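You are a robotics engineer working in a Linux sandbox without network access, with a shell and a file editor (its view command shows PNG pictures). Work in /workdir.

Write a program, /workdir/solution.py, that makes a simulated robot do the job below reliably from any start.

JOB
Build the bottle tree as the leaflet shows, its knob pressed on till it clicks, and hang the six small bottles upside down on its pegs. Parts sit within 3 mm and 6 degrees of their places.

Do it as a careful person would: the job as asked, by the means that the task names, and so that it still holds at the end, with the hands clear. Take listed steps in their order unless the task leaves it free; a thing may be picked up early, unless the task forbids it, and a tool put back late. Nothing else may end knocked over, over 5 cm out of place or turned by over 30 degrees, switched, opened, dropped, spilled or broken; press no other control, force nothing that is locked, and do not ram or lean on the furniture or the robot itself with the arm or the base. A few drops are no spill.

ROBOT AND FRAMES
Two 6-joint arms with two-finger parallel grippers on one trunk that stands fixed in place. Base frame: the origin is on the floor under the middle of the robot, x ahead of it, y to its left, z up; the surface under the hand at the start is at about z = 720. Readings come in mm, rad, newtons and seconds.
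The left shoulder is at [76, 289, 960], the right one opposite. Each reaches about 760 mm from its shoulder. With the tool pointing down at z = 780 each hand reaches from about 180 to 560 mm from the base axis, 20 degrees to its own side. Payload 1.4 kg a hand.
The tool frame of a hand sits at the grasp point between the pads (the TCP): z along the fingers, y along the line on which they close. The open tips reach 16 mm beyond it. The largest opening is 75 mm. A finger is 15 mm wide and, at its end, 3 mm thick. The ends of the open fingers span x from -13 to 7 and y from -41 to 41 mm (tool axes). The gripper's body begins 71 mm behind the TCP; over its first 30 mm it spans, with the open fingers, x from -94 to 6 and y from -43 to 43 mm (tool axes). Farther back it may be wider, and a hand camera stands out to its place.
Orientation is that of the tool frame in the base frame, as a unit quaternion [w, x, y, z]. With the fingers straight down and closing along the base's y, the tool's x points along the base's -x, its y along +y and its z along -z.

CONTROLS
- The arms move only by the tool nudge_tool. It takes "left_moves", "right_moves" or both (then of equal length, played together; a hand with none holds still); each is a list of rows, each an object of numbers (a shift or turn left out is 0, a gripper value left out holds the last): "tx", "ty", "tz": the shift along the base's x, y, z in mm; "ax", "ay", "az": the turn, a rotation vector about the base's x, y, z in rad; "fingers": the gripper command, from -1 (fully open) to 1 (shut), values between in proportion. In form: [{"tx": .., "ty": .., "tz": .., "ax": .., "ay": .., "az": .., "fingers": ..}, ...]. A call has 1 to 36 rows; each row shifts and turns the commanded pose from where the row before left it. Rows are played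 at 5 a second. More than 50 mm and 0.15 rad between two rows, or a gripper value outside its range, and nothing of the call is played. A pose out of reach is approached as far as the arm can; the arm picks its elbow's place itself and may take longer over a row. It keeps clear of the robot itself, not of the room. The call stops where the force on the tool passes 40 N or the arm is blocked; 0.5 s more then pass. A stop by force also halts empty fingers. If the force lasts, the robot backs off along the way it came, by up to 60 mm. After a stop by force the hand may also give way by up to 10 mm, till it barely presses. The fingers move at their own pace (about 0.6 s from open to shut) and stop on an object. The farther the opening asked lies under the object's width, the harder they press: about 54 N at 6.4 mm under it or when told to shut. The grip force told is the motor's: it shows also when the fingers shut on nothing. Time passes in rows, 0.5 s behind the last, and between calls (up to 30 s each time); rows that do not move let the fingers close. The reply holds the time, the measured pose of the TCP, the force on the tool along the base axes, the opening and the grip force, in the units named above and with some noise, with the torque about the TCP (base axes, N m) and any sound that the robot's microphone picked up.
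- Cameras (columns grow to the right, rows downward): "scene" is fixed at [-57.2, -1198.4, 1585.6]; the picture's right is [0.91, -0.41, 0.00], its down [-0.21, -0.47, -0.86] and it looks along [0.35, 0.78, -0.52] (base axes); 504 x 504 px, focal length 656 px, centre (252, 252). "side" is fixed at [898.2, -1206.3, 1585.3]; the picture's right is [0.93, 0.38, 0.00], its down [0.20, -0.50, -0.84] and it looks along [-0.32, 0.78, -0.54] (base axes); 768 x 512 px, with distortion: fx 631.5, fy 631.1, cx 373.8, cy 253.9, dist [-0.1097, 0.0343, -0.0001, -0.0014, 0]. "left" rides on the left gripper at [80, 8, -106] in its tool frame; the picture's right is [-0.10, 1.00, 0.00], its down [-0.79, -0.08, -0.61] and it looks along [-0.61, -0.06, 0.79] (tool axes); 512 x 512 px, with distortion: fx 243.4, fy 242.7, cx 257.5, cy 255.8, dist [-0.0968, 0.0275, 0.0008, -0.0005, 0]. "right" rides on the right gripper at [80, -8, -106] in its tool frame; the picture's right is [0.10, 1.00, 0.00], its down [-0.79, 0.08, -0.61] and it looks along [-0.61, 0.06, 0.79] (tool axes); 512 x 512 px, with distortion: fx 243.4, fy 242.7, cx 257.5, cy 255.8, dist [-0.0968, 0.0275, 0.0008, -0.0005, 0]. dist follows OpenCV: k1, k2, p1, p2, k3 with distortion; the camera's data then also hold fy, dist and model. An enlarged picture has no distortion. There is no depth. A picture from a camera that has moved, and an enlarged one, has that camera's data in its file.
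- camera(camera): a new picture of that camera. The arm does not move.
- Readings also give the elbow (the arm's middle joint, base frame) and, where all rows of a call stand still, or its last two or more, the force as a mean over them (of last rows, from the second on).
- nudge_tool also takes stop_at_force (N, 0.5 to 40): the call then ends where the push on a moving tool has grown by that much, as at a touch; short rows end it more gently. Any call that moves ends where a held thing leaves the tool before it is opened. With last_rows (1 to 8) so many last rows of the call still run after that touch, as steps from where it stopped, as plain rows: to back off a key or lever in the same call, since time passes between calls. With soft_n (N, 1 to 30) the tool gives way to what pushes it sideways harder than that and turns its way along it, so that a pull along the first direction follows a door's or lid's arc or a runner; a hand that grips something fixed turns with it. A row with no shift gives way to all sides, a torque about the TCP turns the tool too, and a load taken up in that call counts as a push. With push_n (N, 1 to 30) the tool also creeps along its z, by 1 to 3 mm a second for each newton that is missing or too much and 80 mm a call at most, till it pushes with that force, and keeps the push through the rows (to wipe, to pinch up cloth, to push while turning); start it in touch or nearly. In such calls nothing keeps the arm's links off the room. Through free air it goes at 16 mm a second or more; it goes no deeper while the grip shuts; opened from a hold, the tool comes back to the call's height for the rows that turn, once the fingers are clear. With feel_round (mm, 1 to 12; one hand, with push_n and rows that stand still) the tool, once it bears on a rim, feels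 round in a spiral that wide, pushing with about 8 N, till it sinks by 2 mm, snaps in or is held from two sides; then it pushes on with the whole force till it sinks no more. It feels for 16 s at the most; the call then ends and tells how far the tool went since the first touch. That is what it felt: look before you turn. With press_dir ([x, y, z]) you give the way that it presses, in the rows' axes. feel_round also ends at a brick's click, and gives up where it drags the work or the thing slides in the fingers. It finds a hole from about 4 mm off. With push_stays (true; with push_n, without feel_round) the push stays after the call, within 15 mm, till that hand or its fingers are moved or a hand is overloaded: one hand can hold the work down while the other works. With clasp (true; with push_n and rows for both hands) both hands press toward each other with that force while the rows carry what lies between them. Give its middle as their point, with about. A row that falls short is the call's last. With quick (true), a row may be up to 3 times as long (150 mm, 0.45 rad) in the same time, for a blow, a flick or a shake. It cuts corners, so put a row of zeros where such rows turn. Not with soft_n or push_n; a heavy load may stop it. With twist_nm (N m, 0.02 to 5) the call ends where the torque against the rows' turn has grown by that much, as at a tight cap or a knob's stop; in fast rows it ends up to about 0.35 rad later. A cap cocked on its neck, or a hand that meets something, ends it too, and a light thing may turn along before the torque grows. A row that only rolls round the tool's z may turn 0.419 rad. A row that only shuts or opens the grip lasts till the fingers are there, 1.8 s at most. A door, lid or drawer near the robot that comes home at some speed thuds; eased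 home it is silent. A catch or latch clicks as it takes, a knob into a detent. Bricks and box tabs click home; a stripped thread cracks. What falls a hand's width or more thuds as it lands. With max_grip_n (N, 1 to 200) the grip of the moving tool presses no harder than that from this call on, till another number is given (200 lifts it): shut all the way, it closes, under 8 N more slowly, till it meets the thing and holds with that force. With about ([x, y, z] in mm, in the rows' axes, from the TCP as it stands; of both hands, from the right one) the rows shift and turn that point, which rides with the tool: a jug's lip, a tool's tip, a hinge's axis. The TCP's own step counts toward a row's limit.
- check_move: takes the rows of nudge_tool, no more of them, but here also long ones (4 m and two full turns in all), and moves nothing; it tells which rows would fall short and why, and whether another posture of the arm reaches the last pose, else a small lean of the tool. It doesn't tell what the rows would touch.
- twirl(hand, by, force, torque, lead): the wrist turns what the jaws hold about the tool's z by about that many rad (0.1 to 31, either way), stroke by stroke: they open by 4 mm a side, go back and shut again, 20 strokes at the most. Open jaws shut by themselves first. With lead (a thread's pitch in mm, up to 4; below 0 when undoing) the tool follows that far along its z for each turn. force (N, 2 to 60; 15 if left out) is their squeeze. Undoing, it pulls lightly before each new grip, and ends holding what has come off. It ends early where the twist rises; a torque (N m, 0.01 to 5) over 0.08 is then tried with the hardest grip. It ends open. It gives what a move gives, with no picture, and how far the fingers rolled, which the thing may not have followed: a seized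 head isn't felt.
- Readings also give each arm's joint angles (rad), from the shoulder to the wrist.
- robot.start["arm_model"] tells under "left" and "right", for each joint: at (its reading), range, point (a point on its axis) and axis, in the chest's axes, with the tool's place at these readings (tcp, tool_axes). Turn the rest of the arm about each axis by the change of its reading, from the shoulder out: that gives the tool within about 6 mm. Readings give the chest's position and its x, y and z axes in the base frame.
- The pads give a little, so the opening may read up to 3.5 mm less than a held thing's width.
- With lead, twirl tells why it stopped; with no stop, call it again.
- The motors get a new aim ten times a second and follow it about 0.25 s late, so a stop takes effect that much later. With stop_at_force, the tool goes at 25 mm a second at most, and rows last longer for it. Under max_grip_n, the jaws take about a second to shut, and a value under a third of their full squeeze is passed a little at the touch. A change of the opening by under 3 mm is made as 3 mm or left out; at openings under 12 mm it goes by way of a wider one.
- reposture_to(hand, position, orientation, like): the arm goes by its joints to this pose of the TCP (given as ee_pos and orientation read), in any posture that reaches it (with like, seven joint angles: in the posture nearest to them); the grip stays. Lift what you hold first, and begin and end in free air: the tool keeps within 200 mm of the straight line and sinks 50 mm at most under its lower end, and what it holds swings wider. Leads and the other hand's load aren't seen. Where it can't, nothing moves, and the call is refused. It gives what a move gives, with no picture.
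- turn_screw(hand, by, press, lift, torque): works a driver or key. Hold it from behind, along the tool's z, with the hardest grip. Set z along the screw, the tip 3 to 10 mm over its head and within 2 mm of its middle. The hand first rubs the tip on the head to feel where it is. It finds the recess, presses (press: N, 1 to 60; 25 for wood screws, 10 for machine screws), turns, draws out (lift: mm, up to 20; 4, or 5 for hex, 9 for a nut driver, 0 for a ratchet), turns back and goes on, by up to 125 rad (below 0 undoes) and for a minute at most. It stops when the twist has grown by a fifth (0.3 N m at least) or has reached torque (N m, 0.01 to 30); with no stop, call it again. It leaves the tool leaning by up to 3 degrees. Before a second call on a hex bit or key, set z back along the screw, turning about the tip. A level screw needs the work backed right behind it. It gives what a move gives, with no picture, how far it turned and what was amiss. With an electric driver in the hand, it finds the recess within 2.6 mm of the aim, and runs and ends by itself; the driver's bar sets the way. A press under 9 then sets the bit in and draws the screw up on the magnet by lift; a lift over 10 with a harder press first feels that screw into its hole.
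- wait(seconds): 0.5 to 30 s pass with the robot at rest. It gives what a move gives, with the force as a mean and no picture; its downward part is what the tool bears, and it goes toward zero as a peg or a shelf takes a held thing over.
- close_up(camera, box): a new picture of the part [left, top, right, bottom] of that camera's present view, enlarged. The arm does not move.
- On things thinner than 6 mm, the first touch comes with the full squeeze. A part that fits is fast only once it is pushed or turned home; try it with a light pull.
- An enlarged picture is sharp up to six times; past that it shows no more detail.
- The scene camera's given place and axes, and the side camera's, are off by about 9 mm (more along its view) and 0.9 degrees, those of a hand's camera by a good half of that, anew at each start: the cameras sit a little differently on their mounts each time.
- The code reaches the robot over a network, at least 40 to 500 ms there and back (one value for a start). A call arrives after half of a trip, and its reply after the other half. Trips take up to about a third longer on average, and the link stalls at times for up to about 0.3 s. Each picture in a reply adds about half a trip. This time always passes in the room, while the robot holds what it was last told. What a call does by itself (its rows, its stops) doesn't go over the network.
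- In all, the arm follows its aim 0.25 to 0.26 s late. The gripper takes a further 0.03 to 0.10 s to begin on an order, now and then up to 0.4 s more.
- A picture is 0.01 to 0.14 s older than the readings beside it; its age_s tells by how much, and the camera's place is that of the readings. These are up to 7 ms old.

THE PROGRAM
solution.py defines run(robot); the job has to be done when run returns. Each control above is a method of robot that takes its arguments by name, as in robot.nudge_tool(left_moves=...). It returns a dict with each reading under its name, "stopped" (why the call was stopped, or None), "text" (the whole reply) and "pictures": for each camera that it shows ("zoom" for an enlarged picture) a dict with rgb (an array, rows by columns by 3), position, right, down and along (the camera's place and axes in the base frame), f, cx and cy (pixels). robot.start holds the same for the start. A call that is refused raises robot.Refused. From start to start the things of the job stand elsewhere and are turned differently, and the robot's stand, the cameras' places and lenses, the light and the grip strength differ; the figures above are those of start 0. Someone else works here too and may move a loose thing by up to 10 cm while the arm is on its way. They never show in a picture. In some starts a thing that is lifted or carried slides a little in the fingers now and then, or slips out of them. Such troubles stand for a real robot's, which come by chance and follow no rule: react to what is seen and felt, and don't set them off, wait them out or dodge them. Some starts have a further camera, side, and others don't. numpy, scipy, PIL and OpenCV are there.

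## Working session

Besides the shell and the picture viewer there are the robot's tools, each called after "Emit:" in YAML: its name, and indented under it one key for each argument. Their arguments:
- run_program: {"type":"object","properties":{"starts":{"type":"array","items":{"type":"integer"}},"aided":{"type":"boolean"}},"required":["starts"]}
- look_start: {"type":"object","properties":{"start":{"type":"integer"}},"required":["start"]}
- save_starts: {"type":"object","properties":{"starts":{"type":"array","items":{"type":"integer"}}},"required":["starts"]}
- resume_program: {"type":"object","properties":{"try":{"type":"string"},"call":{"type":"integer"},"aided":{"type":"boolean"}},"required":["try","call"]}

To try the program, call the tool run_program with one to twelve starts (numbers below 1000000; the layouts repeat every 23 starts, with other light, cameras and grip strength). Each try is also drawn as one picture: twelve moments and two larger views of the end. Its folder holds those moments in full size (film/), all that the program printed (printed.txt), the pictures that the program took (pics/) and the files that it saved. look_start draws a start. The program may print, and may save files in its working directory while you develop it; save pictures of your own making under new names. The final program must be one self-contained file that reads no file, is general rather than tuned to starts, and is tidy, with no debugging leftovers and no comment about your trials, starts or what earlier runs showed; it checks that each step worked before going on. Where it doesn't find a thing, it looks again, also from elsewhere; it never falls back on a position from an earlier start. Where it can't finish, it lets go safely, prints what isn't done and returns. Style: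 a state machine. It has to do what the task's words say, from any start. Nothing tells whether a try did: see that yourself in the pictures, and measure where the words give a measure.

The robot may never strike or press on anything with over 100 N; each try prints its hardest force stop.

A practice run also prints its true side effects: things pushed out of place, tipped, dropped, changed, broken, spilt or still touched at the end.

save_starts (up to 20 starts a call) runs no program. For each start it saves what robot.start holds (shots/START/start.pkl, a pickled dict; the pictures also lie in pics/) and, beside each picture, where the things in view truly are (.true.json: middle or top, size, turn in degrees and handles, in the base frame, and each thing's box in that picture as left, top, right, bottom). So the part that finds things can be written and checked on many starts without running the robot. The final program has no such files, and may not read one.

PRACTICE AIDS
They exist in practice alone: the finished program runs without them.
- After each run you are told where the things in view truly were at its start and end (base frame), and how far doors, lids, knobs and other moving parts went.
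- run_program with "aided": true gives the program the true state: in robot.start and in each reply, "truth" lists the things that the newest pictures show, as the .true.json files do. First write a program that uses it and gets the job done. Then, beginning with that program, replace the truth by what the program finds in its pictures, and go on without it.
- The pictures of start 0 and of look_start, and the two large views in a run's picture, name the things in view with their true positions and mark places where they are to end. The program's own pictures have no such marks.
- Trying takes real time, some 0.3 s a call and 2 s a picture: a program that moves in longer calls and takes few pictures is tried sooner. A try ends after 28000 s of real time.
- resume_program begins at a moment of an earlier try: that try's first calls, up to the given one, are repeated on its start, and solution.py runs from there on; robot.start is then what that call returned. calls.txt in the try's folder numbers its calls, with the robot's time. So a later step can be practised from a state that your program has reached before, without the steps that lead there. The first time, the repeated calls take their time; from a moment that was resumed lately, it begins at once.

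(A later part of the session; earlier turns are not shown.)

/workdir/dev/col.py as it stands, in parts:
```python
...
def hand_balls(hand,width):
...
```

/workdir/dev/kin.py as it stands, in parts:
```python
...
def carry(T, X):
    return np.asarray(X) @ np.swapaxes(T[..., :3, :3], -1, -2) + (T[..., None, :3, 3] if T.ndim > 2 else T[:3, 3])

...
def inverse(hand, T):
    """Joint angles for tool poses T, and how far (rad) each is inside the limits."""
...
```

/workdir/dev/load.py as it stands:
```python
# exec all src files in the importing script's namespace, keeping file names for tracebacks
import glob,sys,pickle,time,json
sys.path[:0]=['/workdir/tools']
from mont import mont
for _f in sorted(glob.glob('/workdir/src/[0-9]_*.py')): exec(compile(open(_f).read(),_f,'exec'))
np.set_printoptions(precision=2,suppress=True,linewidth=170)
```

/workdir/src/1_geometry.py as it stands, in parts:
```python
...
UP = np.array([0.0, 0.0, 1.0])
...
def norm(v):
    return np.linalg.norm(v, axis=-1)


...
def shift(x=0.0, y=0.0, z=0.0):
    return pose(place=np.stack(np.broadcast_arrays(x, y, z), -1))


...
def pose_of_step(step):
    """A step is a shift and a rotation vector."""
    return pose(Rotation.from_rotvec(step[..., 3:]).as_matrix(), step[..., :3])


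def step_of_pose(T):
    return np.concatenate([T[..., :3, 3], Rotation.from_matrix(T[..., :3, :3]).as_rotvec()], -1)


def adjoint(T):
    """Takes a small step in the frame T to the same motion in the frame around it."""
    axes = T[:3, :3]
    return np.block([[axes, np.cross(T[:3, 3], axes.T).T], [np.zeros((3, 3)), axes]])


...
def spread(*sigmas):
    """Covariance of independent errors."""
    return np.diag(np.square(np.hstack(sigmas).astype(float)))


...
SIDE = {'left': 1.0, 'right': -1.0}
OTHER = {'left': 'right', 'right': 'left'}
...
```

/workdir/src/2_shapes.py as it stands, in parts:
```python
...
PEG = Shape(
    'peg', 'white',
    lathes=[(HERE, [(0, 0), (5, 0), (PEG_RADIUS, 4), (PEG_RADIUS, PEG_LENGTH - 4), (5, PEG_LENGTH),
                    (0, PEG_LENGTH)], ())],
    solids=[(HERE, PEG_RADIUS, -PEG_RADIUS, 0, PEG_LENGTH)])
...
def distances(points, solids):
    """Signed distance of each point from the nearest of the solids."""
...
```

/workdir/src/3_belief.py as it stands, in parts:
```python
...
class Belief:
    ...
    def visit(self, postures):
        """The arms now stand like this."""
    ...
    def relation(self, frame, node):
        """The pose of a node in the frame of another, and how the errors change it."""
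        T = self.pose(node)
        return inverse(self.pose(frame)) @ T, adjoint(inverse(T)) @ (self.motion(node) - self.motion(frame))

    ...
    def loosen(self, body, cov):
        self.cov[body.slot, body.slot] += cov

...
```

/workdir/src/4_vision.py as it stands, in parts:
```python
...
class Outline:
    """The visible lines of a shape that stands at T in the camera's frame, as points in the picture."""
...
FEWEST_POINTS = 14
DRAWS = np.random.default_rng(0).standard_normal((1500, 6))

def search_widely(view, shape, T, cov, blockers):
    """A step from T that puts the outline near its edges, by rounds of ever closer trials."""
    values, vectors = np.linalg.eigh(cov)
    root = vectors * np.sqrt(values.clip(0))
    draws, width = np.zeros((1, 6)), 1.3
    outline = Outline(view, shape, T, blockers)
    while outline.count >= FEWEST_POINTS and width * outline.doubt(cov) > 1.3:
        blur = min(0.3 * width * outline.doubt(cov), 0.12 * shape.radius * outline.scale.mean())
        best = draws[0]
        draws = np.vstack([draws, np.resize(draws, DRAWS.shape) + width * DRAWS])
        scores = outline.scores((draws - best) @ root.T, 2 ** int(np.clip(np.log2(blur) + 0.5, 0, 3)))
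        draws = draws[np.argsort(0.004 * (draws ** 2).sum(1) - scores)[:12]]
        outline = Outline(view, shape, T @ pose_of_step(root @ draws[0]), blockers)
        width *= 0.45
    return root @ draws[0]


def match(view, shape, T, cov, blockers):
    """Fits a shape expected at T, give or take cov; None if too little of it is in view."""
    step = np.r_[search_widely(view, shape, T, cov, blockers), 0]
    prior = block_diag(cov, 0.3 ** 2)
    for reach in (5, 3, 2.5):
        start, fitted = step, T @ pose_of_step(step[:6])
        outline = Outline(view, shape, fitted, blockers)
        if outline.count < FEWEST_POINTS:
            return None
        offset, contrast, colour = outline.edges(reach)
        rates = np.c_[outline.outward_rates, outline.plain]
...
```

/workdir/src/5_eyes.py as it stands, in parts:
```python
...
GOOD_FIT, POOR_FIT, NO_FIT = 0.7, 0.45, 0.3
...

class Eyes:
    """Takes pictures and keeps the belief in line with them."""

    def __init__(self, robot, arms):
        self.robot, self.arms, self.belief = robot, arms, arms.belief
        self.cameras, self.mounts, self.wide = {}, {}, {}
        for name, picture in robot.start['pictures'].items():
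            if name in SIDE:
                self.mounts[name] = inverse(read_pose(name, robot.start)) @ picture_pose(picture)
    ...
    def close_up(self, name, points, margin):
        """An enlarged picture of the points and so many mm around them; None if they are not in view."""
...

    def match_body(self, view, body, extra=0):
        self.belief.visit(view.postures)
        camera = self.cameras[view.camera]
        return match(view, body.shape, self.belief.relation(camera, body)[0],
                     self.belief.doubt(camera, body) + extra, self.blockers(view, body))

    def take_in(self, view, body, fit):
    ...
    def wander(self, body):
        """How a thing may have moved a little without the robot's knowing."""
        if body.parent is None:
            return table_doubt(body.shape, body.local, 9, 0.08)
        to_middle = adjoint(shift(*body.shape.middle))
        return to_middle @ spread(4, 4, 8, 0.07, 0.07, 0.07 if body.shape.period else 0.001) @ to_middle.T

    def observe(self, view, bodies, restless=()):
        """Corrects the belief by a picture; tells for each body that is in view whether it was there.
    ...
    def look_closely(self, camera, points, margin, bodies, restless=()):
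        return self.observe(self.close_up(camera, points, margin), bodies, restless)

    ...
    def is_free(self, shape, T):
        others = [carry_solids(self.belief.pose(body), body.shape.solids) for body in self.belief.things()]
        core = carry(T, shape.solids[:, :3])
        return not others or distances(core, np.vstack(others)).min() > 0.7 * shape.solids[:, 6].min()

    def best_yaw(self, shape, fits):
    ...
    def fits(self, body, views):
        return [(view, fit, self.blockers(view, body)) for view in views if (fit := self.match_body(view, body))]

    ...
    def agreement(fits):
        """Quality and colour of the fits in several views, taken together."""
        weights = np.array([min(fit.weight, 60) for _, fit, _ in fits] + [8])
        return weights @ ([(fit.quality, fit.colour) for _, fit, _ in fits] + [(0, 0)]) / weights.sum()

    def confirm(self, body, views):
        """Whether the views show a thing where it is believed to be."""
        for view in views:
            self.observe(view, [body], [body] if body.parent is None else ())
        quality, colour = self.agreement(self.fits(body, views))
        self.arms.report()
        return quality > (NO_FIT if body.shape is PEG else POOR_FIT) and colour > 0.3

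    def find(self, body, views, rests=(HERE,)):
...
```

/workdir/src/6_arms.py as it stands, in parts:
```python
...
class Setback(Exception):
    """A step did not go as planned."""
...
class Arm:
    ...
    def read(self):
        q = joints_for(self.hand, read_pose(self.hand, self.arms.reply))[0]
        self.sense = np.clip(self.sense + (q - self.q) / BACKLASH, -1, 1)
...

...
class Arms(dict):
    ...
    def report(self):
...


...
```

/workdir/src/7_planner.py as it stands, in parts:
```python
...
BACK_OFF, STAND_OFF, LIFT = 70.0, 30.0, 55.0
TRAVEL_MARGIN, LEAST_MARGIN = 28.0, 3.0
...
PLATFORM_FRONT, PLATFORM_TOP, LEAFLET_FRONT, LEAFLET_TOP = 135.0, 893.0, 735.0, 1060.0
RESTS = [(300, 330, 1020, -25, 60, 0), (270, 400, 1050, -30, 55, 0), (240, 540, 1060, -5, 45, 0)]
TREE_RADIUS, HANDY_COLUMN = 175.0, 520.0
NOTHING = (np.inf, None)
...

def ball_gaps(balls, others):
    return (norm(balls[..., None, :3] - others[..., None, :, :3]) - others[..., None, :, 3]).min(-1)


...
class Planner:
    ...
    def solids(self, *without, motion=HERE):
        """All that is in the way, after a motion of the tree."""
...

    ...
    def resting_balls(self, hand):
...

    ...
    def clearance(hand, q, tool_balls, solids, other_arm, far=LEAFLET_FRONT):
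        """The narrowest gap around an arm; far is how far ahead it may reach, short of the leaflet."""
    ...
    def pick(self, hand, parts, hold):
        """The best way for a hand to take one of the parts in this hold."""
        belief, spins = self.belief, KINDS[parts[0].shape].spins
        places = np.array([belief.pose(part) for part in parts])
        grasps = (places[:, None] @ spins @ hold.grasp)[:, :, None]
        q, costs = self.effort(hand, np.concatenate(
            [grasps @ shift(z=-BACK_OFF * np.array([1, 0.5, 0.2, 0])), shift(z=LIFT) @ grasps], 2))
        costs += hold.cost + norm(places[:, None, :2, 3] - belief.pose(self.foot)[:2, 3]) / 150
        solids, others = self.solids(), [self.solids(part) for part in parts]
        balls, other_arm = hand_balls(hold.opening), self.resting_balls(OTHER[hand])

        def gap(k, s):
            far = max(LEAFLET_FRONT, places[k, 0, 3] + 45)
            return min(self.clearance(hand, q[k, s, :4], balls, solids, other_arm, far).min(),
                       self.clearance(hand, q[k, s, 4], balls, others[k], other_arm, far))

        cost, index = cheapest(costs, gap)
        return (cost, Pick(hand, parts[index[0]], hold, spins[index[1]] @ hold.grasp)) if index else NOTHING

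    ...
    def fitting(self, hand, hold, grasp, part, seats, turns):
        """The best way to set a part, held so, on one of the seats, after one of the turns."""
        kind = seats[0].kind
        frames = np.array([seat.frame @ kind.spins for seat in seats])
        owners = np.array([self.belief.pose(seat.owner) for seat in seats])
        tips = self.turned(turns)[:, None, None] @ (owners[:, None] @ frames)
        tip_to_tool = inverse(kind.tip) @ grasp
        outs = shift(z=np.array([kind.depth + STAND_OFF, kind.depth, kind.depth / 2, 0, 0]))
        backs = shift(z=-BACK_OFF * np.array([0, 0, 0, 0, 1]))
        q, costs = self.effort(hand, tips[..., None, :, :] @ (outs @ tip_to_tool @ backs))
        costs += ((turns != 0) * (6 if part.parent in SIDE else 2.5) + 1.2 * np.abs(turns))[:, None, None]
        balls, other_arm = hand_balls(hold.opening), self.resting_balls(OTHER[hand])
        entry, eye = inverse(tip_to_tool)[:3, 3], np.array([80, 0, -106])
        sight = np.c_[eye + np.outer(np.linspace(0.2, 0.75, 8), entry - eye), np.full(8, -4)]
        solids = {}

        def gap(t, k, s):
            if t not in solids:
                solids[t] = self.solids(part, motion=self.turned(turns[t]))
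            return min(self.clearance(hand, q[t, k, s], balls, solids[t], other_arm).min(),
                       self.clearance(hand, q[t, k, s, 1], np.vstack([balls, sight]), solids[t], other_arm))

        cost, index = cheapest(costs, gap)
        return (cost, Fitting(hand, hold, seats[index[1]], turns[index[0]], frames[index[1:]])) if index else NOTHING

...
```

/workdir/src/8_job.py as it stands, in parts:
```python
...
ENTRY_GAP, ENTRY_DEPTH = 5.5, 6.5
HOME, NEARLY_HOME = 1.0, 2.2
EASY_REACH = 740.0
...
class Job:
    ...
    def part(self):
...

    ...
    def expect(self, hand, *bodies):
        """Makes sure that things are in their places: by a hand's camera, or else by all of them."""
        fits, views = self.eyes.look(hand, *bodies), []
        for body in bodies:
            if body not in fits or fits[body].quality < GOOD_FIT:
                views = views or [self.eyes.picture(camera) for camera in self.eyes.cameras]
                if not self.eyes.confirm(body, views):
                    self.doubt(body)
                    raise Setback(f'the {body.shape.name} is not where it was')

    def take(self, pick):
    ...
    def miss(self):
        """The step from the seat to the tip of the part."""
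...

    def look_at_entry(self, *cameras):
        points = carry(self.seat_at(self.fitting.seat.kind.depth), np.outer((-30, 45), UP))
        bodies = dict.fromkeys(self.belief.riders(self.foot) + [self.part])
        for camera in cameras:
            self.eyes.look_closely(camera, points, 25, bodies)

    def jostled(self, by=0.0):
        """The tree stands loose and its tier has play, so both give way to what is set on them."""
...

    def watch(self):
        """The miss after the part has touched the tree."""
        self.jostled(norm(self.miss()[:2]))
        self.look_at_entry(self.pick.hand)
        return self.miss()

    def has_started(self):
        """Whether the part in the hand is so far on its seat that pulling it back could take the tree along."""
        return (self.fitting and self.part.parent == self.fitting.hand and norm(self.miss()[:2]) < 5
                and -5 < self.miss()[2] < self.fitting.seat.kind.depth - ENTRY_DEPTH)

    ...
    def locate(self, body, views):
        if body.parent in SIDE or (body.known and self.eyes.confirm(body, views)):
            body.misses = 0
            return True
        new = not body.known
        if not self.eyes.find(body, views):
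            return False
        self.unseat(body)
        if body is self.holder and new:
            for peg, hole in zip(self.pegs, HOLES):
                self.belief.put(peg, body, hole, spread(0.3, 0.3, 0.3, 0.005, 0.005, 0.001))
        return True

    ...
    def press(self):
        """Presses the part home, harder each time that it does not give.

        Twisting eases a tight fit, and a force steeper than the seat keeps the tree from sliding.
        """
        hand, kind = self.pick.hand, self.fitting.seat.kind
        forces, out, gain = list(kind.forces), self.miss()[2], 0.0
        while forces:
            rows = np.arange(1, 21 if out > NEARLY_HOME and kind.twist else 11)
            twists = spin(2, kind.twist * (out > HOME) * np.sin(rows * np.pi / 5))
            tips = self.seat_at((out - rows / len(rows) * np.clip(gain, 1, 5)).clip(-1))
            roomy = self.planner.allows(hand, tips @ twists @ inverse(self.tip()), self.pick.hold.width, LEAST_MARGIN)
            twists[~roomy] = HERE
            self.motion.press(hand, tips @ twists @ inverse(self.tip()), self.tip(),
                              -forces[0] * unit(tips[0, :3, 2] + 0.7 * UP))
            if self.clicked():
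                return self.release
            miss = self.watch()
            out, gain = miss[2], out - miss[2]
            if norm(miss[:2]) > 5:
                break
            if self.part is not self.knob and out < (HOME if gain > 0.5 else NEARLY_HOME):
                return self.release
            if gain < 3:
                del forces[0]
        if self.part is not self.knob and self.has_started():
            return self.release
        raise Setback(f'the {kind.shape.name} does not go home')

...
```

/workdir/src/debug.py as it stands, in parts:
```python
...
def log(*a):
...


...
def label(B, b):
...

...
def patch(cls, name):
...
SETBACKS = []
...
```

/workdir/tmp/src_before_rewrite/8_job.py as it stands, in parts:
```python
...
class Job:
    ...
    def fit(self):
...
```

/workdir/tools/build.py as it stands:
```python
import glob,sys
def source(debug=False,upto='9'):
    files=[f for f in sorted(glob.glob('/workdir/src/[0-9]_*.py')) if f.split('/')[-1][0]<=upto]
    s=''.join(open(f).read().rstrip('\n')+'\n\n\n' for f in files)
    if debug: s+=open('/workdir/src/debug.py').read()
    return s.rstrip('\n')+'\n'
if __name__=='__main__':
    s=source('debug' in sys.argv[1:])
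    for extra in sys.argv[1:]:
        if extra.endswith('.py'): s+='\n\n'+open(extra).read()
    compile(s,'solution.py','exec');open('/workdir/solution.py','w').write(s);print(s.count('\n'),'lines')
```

View /workdir/tmp/m.jpg

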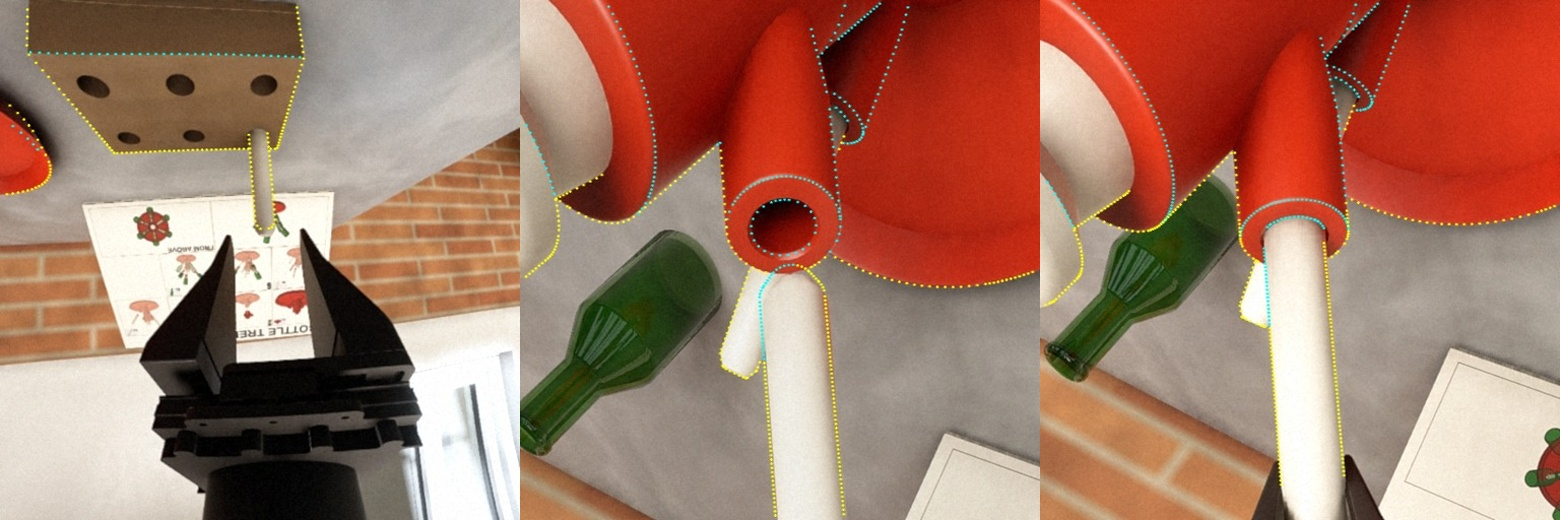

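```bash
cd /workdir && cp -r src tmp/src_017 && python - <<'EOF'
import re
def sub(path, old, new, count=1):
    s=open(path).read(); assert old in s, (path, old); open(path,'w').write(s.replace(old,new,count))
# joint wide search
sub('src/4_vision.py', '''def search_widely(view, shape, T, cov, blockers):
    """A step from T that puts the outline near its edges, by rounds of ever closer trials."""
    values, vectors = np.linalg.eigh(cov)
    root = vectors * np.sqrt(values.clip(0))
    draws, width = np.zeros((1, 6)), 1.3
    outline = Outline(view, shape, T, blockers)
    while outline.count >= FEWEST_POINTS and width * outline.doubt(cov) > 1.3:
        blur = min(0.3 * width * outline.doubt(cov), 0.12 * shape.radius * outline.scale.mean())
        best = draws[0]
        draws = np.vstack([draws, np.resize(draws, DRAWS.shape) + width * DRAWS])
        scores = outline.scores((draws - best) @ root.T, 2 ** int(np.clip(np.log2(blur) + 0.5, 0, 3)))
        draws = draws[np.argsort(0.004 * (draws ** 2).sum(1) - scores)[:12]]
        outline = Outline(view, shape, T @ pose_of_step(root @ draws[0]), blockers)
        width *= 0.45
    return root @ draws[0]
''', '''def search_widely(shape, cov, sights):
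    """A step that puts a shape's outline near its edges, by rounds of ever closer trials.

    sights: for each view the pose in which the shape is expected there, and what may hide it.
    """
    values, vectors = np.linalg.eigh(cov)
    root = vectors * np.sqrt(values.clip(0))
    draws = np.zeros((1, 6))
    for width in 1.3 * 0.45 ** np.arange(7):
        best = draws[0]
        outlines = [Outline(view, shape, T @ pose_of_step(root @ best), blockers) for view, T, blockers in sights]
        doubts = {outline: width * outline.doubt(cov) for outline in outlines if outline.count >= FEWEST_POINTS}
        if max(doubts.values(), default=0) < 1.3:
            break
        draws, scores = np.vstack([draws, np.resize(draws, DRAWS.shape) + width * DRAWS]), []
        for outline, doubt in doubts.items():
            blur = min(0.3 * doubt, 0.12 * shape.radius * outline.scale.mean())
            scores.append(outline.scores((draws - best) @ root.T, 2 ** int(np.clip(np.log2(blur) + 0.5, 0, 3))))
        scores = np.average(scores, 0, [min(outline.count, 60) for outline in doubts])
        draws = draws[np.argsort(0.004 * (draws ** 2).sum(1) - scores)[:12]]
    return root @ draws[0]
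''')
sub('src/4_vision.py', "search_widely(view, shape, T, cov, blockers), 0]", "search_widely(shape, cov, [(view, T, blockers)]), 0]")

sub('src/5_eyes.py', '''class Eyes:''', '''def grip_doubt(part, slide, turn):
    """Doubt about a part between the pads, in its own frame: it can slide and turn in their plane."""
    to_part = adjoint(inverse(part.local))
    return to_part @ spread(slide, slide / 12, slide, turn / 12, turn, turn / 12) @ to_part.T


class Eyes:''')
sub('src/5_eyes.py', '''    def match_body(self, view, body, extra=0):
        self.belief.visit(view.postures)
        camera = self.cameras[view.camera]
        return match(view, body.shape, self.belief.relation(camera, body)[0],
                     self.belief.doubt(camera, body) + extra, self.blockers(view, body))
''', '''    def sight(self, view, body):
        """The view, where it should show a thing, and what may hide that."""
        self.belief.visit(view.postures)
        return view, self.belief.relation(self.cameras[view.camera], body)[0], self.blockers(view, body)

    def match_body(self, view, body, extra=0):
        _, T, blockers = self.sight(view, body)
        return match(view, body.shape, T, self.belief.doubt(self.cameras[view.camera], body) + extra, blockers)
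''')
sub('src/5_eyes.py', '''        to_middle = adjoint(shift(*body.shape.middle))
        return to_middle @ spread(4, 4, 8, 0.07, 0.07, 0.07 if body.shape.period else 0.001) @ to_middle.T
''', '''        return grip_doubt(body, 6, 0.1) if body.parent in SIDE else spread(0.5, 0.5, 8, 0.015, 0.015, 0.015)
''')
sub('src/5_eyes.py', '''    def confirm(self, body, views):
        """Whether the views show a thing where it is believed to be."""
        for view in views:
            self.observe(view, [body], [body] if body.parent is None else ())
        quality, colour = self.agreement(self.fits(body, views))
        self.arms.report()
        return quality > (NO_FIT if body.shape is PEG else POOR_FIT) and colour > 0.3
''', '''    def settle(self, body, views):
        """If all the views fit a thing better a little way off, believes it to be there."""
        before, doubt = body.local, self.wander(body)
        quality = self.agreement(fits := self.fits(body, views))[0]
        if fits and min(fit.quality - fit.surprise / 200 for _, fit, _ in fits) < 0.8:
            body.local = before @ pose_of_step(search_widely(body.shape, doubt, [self.sight(view, body) for view in views]))
            if self.agreement(self.fits(body, views))[0] > max(quality + 0.04, POOR_FIT):
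                self.belief.loosen(body, doubt / 16)
            else:
                body.local = before
        self.arms.report()

    def confirm(self, body, views):
        """Whether the views show a thing about where it is believed to be; None if they cannot see there."""
        self.settle(body, views)
        for view in views:
            self.observe(view, [body])
        quality, colour = self.agreement(fits := self.fits(body, views))
        self.arms.report()
        if not fits:
            return None
        return quality > NO_FIT if body.shape is PEG else quality > POOR_FIT and colour > 0.3
''')
sub('src/5_eyes.py', '''        core = carry(T, shape.solids[:, :3])
        return not others or distances(core, np.vstack(others)).min() > 0.7 * shape.solids[:, 6].min()
''', '''        middles, halves = shape.solids[:, :3], shape.solids[:, 3:6] * shape.solids[:, 8:]
        core = carry(T, np.vstack([middles - 0.7 * halves, middles, middles + 0.7 * halves]))
        return not others or distances(core, np.vstack(others)).min() > 0.7 * shape.solids[:, 6].min()
''')

# planner: sight lines
sub('src/7_planner.py', '''def ball_gaps(balls, others):''', '''def sight_line(target, radius):
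    """Balls along the hand camera's line of sight toward a point of the tool frame."""
    return np.c_[CAMERA + np.outer(np.linspace(0.2, 0.9, 14), target - CAMERA), np.full(14, radius)]


def ball_gaps(balls, others):''')
sub('src/7_planner.py', '''TREE_RADIUS, HANDY_COLUMN''', '''CAMERA = np.array([80.0, 0.0, -106.0])
TREE_RADIUS, HANDY_COLUMN''')
sub('src/7_planner.py', '''        balls, other_arm = hand_balls(hold.opening), self.resting_balls(OTHER[hand])

        def gap(k, s):
            far = max(LEAFLET_FRONT, places[k, 0, 3] + 45)
            return min(self.clearance(hand, q[k, s, :4], balls, solids, other_arm, far).min(),
                       self.clearance(hand, q[k, s, 4], balls, others[k], other_arm, far))
''', '''        balls, other_arm = hand_balls(hold.opening), self.resting_balls(OTHER[hand])
        sight = sight_line(BACK_OFF * UP, 0)[:, :3]

        def gap(k, s):
            far = max(LEAFLET_FRONT, places[k, 0, 3] + 45)
            view = distances(carry(grasps[k, s, 0] @ shift(z=-BACK_OFF), sight), others[k]).min()
            return min(self.clearance(hand, q[k, s, :4], balls, solids, other_arm, far).min(),
                       self.clearance(hand, q[k, s, 4], balls, others[k], other_arm, far), max(view, LEAST_MARGIN + 0.1))
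''')
sub('src/7_planner.py', '''        entry, eye = inverse(tip_to_tool)[:3, 3], np.array([80, 0, -106])
        sight = np.c_[eye + np.outer(np.linspace(0.2, 0.75, 8), entry - eye), np.full(8, -4)]
''', '''        sight = sight_line(inverse(tip_to_tool)[:3, 3], -4)[:-3]
''')

# job
sub('src/8_job.py', '''                if not self.eyes.confirm(body, views):
                    self.doubt(body)
                    raise Setback(f'the {body.shape.name} is not where it was')
''', '''                if not self.is_there(body, views):
                    self.doubt(body)
                    raise Setback(f'the {body.shape.name} is not where it was')

    def is_there(self, body, views):
        """A part that no camera can see is taken to be there if what it sits on is."""
        seen = self.eyes.confirm(body, views)
        return self.is_there(body.parent, views) if seen is None and isinstance(body.parent, Body) else seen
''')
sub('src/8_job.py', "(body.known and self.eyes.confirm(body, views))", "(body.known and self.is_there(body, views))")
sub('src/8_job.py', '''        for camera in cameras:
            self.eyes.look_closely(camera, points, 25, bodies)
''', '''        views = [view for camera in cameras if (view := self.eyes.close_up(camera, points, 25))]
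        self.eyes.settle(self.part, views)
        for view in views:
            self.eyes.observe(view, bodies)
''')
sub('src/8_job.py', '''        self.jostled(norm(self.miss()[:2]))
        self.look_at_entry(self.pick.hand)
''', '''        self.jostled(norm(self.miss()[:2]))
        self.belief.loosen(self.part, grip_doubt(self.part, 0.3, 0.008))
        self.look_at_entry(self.pick.hand)
''')
sub('src/8_job.py', "norm(self.miss()[:2]) < 5\n", "norm(self.miss()[:2]) < BESIDE\n")
sub('src/8_job.py', "-5 < self.miss()[2]", "-10 < self.miss()[2]")
sub('src/8_job.py', "if norm(miss[:2]) > 5:", "if norm(miss[:2]) > BESIDE:")
sub('src/8_job.py', "HOME, NEARLY_HOME = 1.0, 2.2", "HOME, NEARLY_HOME, BESIDE = 1.0, 2.2, 11.0")
EOF
cat > exp/r.py <<'EOF'
def STOP_AT(job, names):
    return len(SETBACKS) >= 6
@patch(Eyes, 'settle')
def _settle(old, self, body, views):
    before = body.local
    old(self, body, views)
    if body.local is not before:
        log('  settled', label(self.belief, body), step_of_pose(inverse(before) @ body.local) * [1, 1, 1, 57, 57, 57])
EOF
python tools/build.py debug exp/r.py; cat dev/t_plan.py | head -70
```

```text
2469 lines
from load import *
from summ import things
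def layout(s):
    T=things(s);g=lambda n:[t for t in T if t['name']==n];P=lambda t,y=0:shift(*t['centre'][:2],720)@spin(2,(t['yaw']+y)*DEG)
    t=g('upper tier')[0]
    return dict(foot=P(g('bottle tree foot')[0],30),holder=P(g('peg holder')[0]),bottles=[P(t) for t in g('small sauce bottle')],tier=P(t,-30),knob=P(g('top knob')[0]))
class Rb:
    start=pickle.load(open('/workdir/shots/0/start.pkl','rb'))
def test(s,stop=None):
    J=Job(Rb);B=J.belief;P=J.planner;L=layout(s);Z=np.eye(6)*1e-6;t0=time.time();J.sought=[]
    for n in('foot','holder','tier','knob'): B.put(getattr(J,n),None,L[n],Z)
    for b,T in zip(J.bottles,L['bottles']): B.put(b,None,T,Z)
    for b,T in zip(J.pegs,HOLES): B.put(b,J.holder,T,Z)
    J.eyes.look=lambda *a:None
    def go(h,q,op=OPEN,plan=True):
        if plan:
            try: n=len(paced(h,P.way(h,q,op),BRISK))
            except Setback: print('[noway]',h,B.pose(h)[:3,3],tool_pose(h,q)[:3,3],[b.shape.name for b in B.things() if b.parent==h]);n=0
            rows.append(n)
        B.visit({**B.postures,h:Posture(q,np.zeros(6),op)})
    at=lambda h,T,op,plan=False:go(h,joints_for(h,T)[0],op,plan)
    rows=[]
    for h in SIDE: go(h,P.rest(h),plan=False)
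    def park(h):
        if abs(B.joints[h]-P.rest(h)).max()>.1: go(h,P.rest(h))
    out=f"{s} foot {L['foot'][:2,3]} "
    try:
      for _ in range(90):
        st=J.choose()
        if st==J.gather: st=st()
        pk,f=J.pick,J.fitting;h=pk.hand;part=pk.part
        if st==J.inspect: break
        if st==J.turn:
            J.turns+=1
            if part.parent in SIDE: park(h);out+='*'
            pk,a=P.turning(J.tier,f.turn);h=pk.hand;park(OTHER[h]);at(h,B.pose(J.tier)@pk.grasp@shift(z=-70),64,True)
            J.foot.local=a[-1]@J.foot.local;at(h,B.pose(J.tier)@pk.grasp@shift(z=-70),64);out+=f'({h[0]}{yaw_of(a[-1])/DEG:.0f} x{J.foot.local[0,3]:.0f})'
        elif st==J.fetch:
            park(OTHER[h]);G=B.pose(part)@pk.grasp
            at(h,G@shift(z=-70),pk.hold.opening,True);at(h,G,pk.hold.width);B.attach(part,h);at(h,shift(z=LIFT)@G,pk.hold.width)
        elif st==J.hand_over:
            q,p2=P.meeting(part,f.hold);park(p2.hand)
            go(h,q,pk.hold.width);G=B.pose(part)@p2.grasp;at(p2.hand,G@shift(z=-70),OPEN,True);at(p2.hand,G,53);B.attach(part,p2.hand);at(h,B.pose(h)@shift(z=-70),50);out+=f'{h[0]}{B.pose(part)[2,3]:.0f}>';J.pick=p2
        elif st==J.put_down:
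            park(OTHER[h]);T=P.free_spot(part,pk.hold.opening,h if part.shape is BOTTLE else OTHER[h]);G=T@inverse(part.local);at(h,shift(z=LIFT)@G,pk.hold.width,True);B.put(part,None,T,Z);at(h,G@shift(z=-70),pk.hold.opening);out+=f'[down {T[0,3]:.0f},{T[1,3]:.0f}]'
            J.setbacks.append('');assert len(J.setbacks)<5,'LOOP'
        elif st==J.approach:
            park(OTHER[h]);at(h,J.tool_at(f.seat.kind.depth+30),pk.hold.width,True);at(h,J.tool_at(0),pk.hold.width);B.attach(part,f.seat.owner);f.seat.part=part;at(h,B.pose(h)@shift(z=-70),pk.hold.opening)
            J.turns=0;J.setbacks=[];out+=f"{h[0].upper()}{np.degrees(np.arctan2(f.hold.grasp[2,0],f.hold.grasp[2,2])):.0f} "
    except (Setback,AssertionError) as e: out+='!!'+str(e)
    print(out,f'| rows {sum(rows)} max {max(rows or [0])} {time.time()-t0:.0f}s',flush=True)
    return J
if __name__=='__main__':
    for s in map(int,sys.argv[1:]): test(s)
```

```bash
cd /workdir/dev && export OMP_NUM_THREADS=1 OPENBLAS_NUM_THREADS=1 && (python t_plan.py 0 1 2 & python t_plan.py 3 6 9; wait)
```

```text
3 foot [486. -38.] L-130 L-145 R-135 L-150 L-150 L-150 R-120 (r60 x486)L-150 r1103>L30 l1068>R30 (r60 x486)r1046>L45 r1069>L30 (r-45 x486)r987>L45 (r105 x486)r1075>L45  | rows 919 max 31 13s
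0 foot [429. -71.] L-130 L-145 R-135 L-150 L-150 R-135 R-135 (r-45 x429)R-135 r1090>L30 (r45 x429)r1009>L45 l1080>R45 r1103>L30 (r-75 x429)r1125>L30 (r-120 x429)r1083>L30  | rows 917 max 28 14s
6 foot [501.  58.] L-145 L-145 L-150 L-150 (l60 x501)L-135 L-150 L-135 (l60 x501)L-135 r1030>L30 r949>L45 (l75 x501)r1098>L45 r1097>L30 (r-30 x501)r1102>L45 (r79 x501)r1100>L60  | rows 868 max 26 9s
1 foot [547. -56.] L-130 L-130 L-150 R-135 (r60 x547)L-135 L-150 L-120 (r75 x547)L-135 l963>R30 r895>L30 (r60 x515)r1019>L45 r1089>L30 (r-60 x515)r1097>L45 (r-90 x515)(r-30 x515)r1012>L45  | rows 932 max 30 14s
9 foot [398. 158.] L-160 L-160 L-150 L-150 L-135 L-150 L-150 L-120 l1023>R45 r1008>L45 r1072>L30 l1054>R30 r1142>L30 (l75 x398)r1016>L45  | rows 884 max 32 11s
2 foot [586. -46.] R-130 L-130 L-150 L-135 (r-105 x538)L-135 L-150 (r45 x522)L-135 (r-105 x522)L-135 r932>L30 (r45 x522)r875>L45 (r-105 x522)r884>L45 r1051>L30 (r45 x522)r1071>L45 (r-90 x522)(r-30 x522)r1064>L45  | rows 1049 max 37 12s
```

Emit:
run_program:
  starts: [6,9,3,1]
  aided: true

```text
start 6: the program ran to its end; ended at 762 s after 535 calls; force stops 0; side effects: none; picture: runs/018_start6/film.png
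truly, at the start (base frame, mm): bottle tree foot middle [501.0, 58.0, 785.0], turned 87.0 degrees; upper tier middle [581.0, 341.0, 768.0], turned -8.0 degrees; draining peg middle [399.0, 347.0, 785.0], turned -71.0 degrees; small sauce bottle middle [497.0, -144.0, 800.0], turned -127.0 degrees; draining peg middle [447.0, 363.0, 785.0], turned -71.0 degrees; small sauce bottle middle [510.0, -298.0, 800.0], turned -24.0 degrees; draining peg middle [415.0, 300.0, 785.0], turned -71.0 degrees; small sauce bottle middle [691.0, -73.0, 800.0], turned 151.0 degrees; draining peg middle [463.0, 316.0, 785.0], turned -71.0 degrees; small sauce bottle middle [522.0, -405.0, 800.0], turned 79.0 degrees; draining peg middle [431.0, 252.0, 785.0], turned -71.0 degrees; small sauce bottle middle [420.0, -413.0, 800.0], turned -111.0 degrees; draining peg middle [479.0, 268.0, 785.0], turned -71.0 degrees; small sauce bottle middle [684.0, -288.0, 800.0], turned 50.0 degrees; top knob middle [494.0, 512.0, 738.0], turned -105.0 degrees; peg holder middle [439.0, 308.0, 740.0], turned -71.0 degrees
truly, at the end (base frame, mm): bottle tree foot middle [498.0, 53.0, 785.0], turned -147.0 degrees; upper tier middle [384.0, -252.0, 749.0], turned 168.0 degrees; draining peg middle [457.0, -287.0, 733.0], turned 71.0 degrees; small sauce bottle middle [497.0, -144.0, 800.0], turned -127.0 degrees; draining peg middle [396.0, -284.0, 839.0], turned -30.0 degrees; small sauce bottle middle [514.0, -296.0, 800.0], turned -24.0 degrees; draining peg middle [461.0, 109.0, 817.0], turned -20.0 degrees; small sauce bottle middle [691.0, -73.0, 800.0], turned 151.0 degrees; draining peg middle [344.0, -306.0, 733.0], turned -26.0 degrees; small sauce bottle middle [522.0, -405.0,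 800.0], turned 79.0 degrees; draining peg middle [468.0, -7.0, 817.0], turned 63.0 degrees; small sauce bottle middle [420.0, -413.0, 800.0], turned -111.0 degrees; draining peg middle [565.0, 56.0, 817.0], turned -33.0 degrees; small sauce bottle middle [684.0, -288.0, 800.0], turned 50.0 degrees; top knob middle [401.0, -302.0, 767.0], turned 6.0 degrees; peg holder middle [442.0, 309.0, 740.0], turned -71.0 degrees
calls 535 t 756 cpu 166 {'survey': 6, 'turn': 2, 'fetch': 8, 'enter': 8, 'regrip': 0, 'put_down': 1, 'check': 7} ['the peg does not go home', 'the upper tier is not where it was', 'the upper tier is not to be seen', 'the upper tier is not to be seen', 'the upper tier is not to be seen', 'the upper tier is not to be seen']

start 9: the program ran to its end; ended at 1237 s after 746 calls; force stops 0; side effects: none; picture: runs/018_start9/film.png
truly, at the start (base frame, mm): bottle tree foot middle [398.0, 158.0, 785.0], turned -83.0 degrees; upper tier middle [566.0, 381.0, 768.0], turned 99.0 degrees; draining peg middle [300.0, 470.0, 785.0], turned -84.0 degrees; small sauce bottle middle [453.0, -161.0, 800.0], turned -139.0 degrees; draining peg middle [350.0, 475.0, 785.0], turned -84.0 degrees; small sauce bottle middle [678.0, 89.0, 800.0], turned 88.0 degrees; draining peg middle [305.0, 420.0, 785.0], turned -84.0 degrees; small sauce bottle middle [380.0, -49.0, 800.0], turned 114.0 degrees; draining peg middle [355.0, 426.0, 785.0], turned -84.0 degrees; small sauce bottle middle [624.0, -288.0, 800.0], turned 148.0 degrees; draining peg middle [311.0, 371.0, 785.0], turned -84.0 degrees; small sauce bottle middle [567.0, -50.0, 800.0], turned -125.0 degrees; draining peg middle [361.0, 376.0, 785.0], turned -84.0 degrees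; small sauce bottle middle [664.0, -187.0, 800.0], turned 85.0 degrees; top knob middle [502.0, 575.0, 738.0], turned 123.0 degrees; peg holder middle [330.0, 423.0, 740.0], turned -84.0 degrees
truly, at the end (base frame, mm): bottle tree foot middle [410.0, 150.0, 785.0], turned -14.0 degrees; upper tier middle [399.0, 147.0, 878.0], turned 106.0 degrees; small sauce bottle middle [484.0, 77.0, 955.0], turned -141.0 degrees; small sauce bottle middle [509.0, 178.0, 853.0], turned 96.0 degrees; small sauce bottle middle [335.0, 222.0, 853.0], turned -36.0 degrees; small sauce bottle middle [436.0, 250.0, 956.0], turned -45.0 degrees; small sauce bottle middle [385.0, 49.0, 853.0], turned 146.0 degrees; small sauce bottle middle [310.0, 121.0, 955.0], turned 97.0 degrees; top knob middle [410.0, 150.0, 933.0], turned 139.0 degrees; peg holder middle [333.0, 423.0, 740.0], turned -84.0 degrees
calls 746 t 1234 cpu 97 {'survey': 5, 'turn': 1, 'fetch': 15, 'enter': 15, 'regrip': 0, 'put_down': 0, 'check': 14} ['the left arm did not get where it was sent', 'the bottle does not go home', 'a part is no longer on the tree', 'a part is no longer on the tree', 'a part is no longer on the tree', 'a part is no longer on the tree']

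start 3: the program ran to its end; ended at 1130 s after 866 calls; force stops 0; side effects: none; picture: runs/018_start3/film.png
truly, at the start (base frame, mm): bottle tree foot middle [486.0, -38.0, 785.0], turned -76.0 degrees; upper tier middle [511.0, 234.0, 768.0], turned 91.0 degrees; draining peg middle [314.0, 294.0, 785.0], turned -74.0 degrees; small sauce bottle middle [689.0, -48.0, 800.0], turned 110.0 degrees; draining peg middle [363.0, 308.0, 785.0], turned -74.0 degrees; small sauce bottle middle [514.0, -353.0, 800.0], turned -100.0 degrees; draining peg middle [328.0, 246.0, 785.0], turned -74.0 degrees; small sauce bottle middle [445.0, -242.0, 800.0], turned -170.0 degrees; draining peg middle [376.0, 260.0, 785.0], turned -74.0 degrees; small sauce bottle middle [606.0, -252.0, 800.0], turned 68.0 degrees; draining peg middle [341.0, 198.0, 785.0], turned -74.0 degrees; small sauce bottle middle [702.0, -352.0, 800.0], turned 122.0 degrees; draining peg middle [389.0, 211.0, 785.0], turned -74.0 degrees; small sauce bottle middle [573.0, -487.0, 800.0], turned 158.0 degrees; top knob middle [537.0, 426.0, 738.0], turned -136.0 degrees; peg holder middle [352.0, 253.0, 740.0], turned -74.0 degrees
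truly, at the end (base frame, mm): bottle tree foot middle [492.0, -43.0, 785.0], turned 94.0 degrees; upper tier middle [498.0, -52.0, 878.0], turned -148.0 degrees; small sauce bottle middle [447.0, -136.0, 853.0], turned -7.0 degrees; small sauce bottle middle [546.0, -132.0, 956.0], turned 78.0 degrees; small sauce bottle middle [596.0, -37.0, 853.0], turned 150.0 degrees; small sauce bottle middle [435.0, 43.0, 853.0], turned -100.0 degrees; small sauce bottle middle [389.0, -47.0, 956.0], turned -45.0 degrees; small sauce bottle middle [541.0, 48.0, 955.0], turned 85.0 degrees; top knob middle [492.0, -43.0, 933.0], turned -16.0 degrees; peg holder middle [352.0, 252.0, 740.0], turned -73.0 degrees
The bottle tree is built and the six bottles hang on it.
calls 866 t 1130 cpu 103 {'survey': 3, 'turn': 4, 'fetch': 15, 'enter': 16, 'regrip': 0, 'put_down': 0, 'check': 14} ['the knob is not where it was', 'the bottle does not go home', 'the bottle does not go home']

start 1: the program ran to its end; ended at 1138 s after 851 calls; force stops 0; side effects: none; picture: runs/018_start1/film.png
truly, at the start (base frame, mm): bottle tree foot middle [547.0, -56.0, 785.0], turned 90.0 degrees; upper tier middle [639.0, 173.0, 768.0], turned 108.0 degrees; draining peg middle [465.0, 271.0, 785.0], turned -102.0 degrees; small sauce bottle middle [345.0, -59.0, 800.0], turned -162.0 degrees; draining peg middle [514.0, 261.0, 785.0], turned -102.0 degrees; small sauce bottle middle [399.0, -533.0, 800.0], turned 71.0 degrees; draining peg middle [455.0, 222.0, 785.0], turned -102.0 degrees; small sauce bottle middle [452.0, -385.0, 800.0], turned 167.0 degrees; draining peg middle [504.0, 212.0, 785.0], turned -102.0 degrees; small sauce bottle middle [430.0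, -263.0, 800.0], turned 73.0 degrees; draining peg middle [445.0, 173.0, 785.0], turned -102.0 degrees; small sauce bottle middle [542.0, -286.0, 800.0], turned 50.0 degrees; draining peg middle [494.0, 163.0, 785.0], turned -102.0 degrees; small sauce bottle middle [599.0, -397.0, 800.0], turned 123.0 degrees; top knob middle [674.0, 311.0, 738.0], turned 89.0 degrees; peg holder middle [480.0, 217.0, 740.0], turned -102.0 degrees
truly, at the end (base frame, mm): bottle tree foot middle [517.0, -59.0, 785.0], turned -19.0 degrees; upper tier middle [520.0, -48.0, 878.0], turned -19.0 degrees; small sauce bottle middle [619.0, -39.0, 853.0], turned 169.0 degrees; small sauce bottle middle [549.0, 40.0, 956.0], turned 156.0 degrees; small sauce bottle middle [585.0, -137.0, 955.0], turned 136.0 degrees; small sauce bottle middle [449.0, 19.0, 853.0], turned -58.0 degrees; small sauce bottle middle [484.0, -157.0, 853.0], turned -2.0 degrees; small sauce bottle middle [415.0, -80.0, 955.0], turned -175.0 degrees; top knob middle [517.0, -59.0, 933.0], turned -35.0 degrees; peg holder middle [481.0, 216.0, 740.0], turned -101.0 degrees
calls 851 t 1137 cpu 108 {'survey': 4, 'turn': 6, 'fetch': 16, 'enter': 16, 'regrip': 0, 'put_down': 0, 'check': 14} ['the upper tier has moved', 'the peg has moved', 'the bottle does not go home', 'the bottle does not go onto its seat', 'the left hand cannot reach there', 'a part is no longer on the tree']
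```

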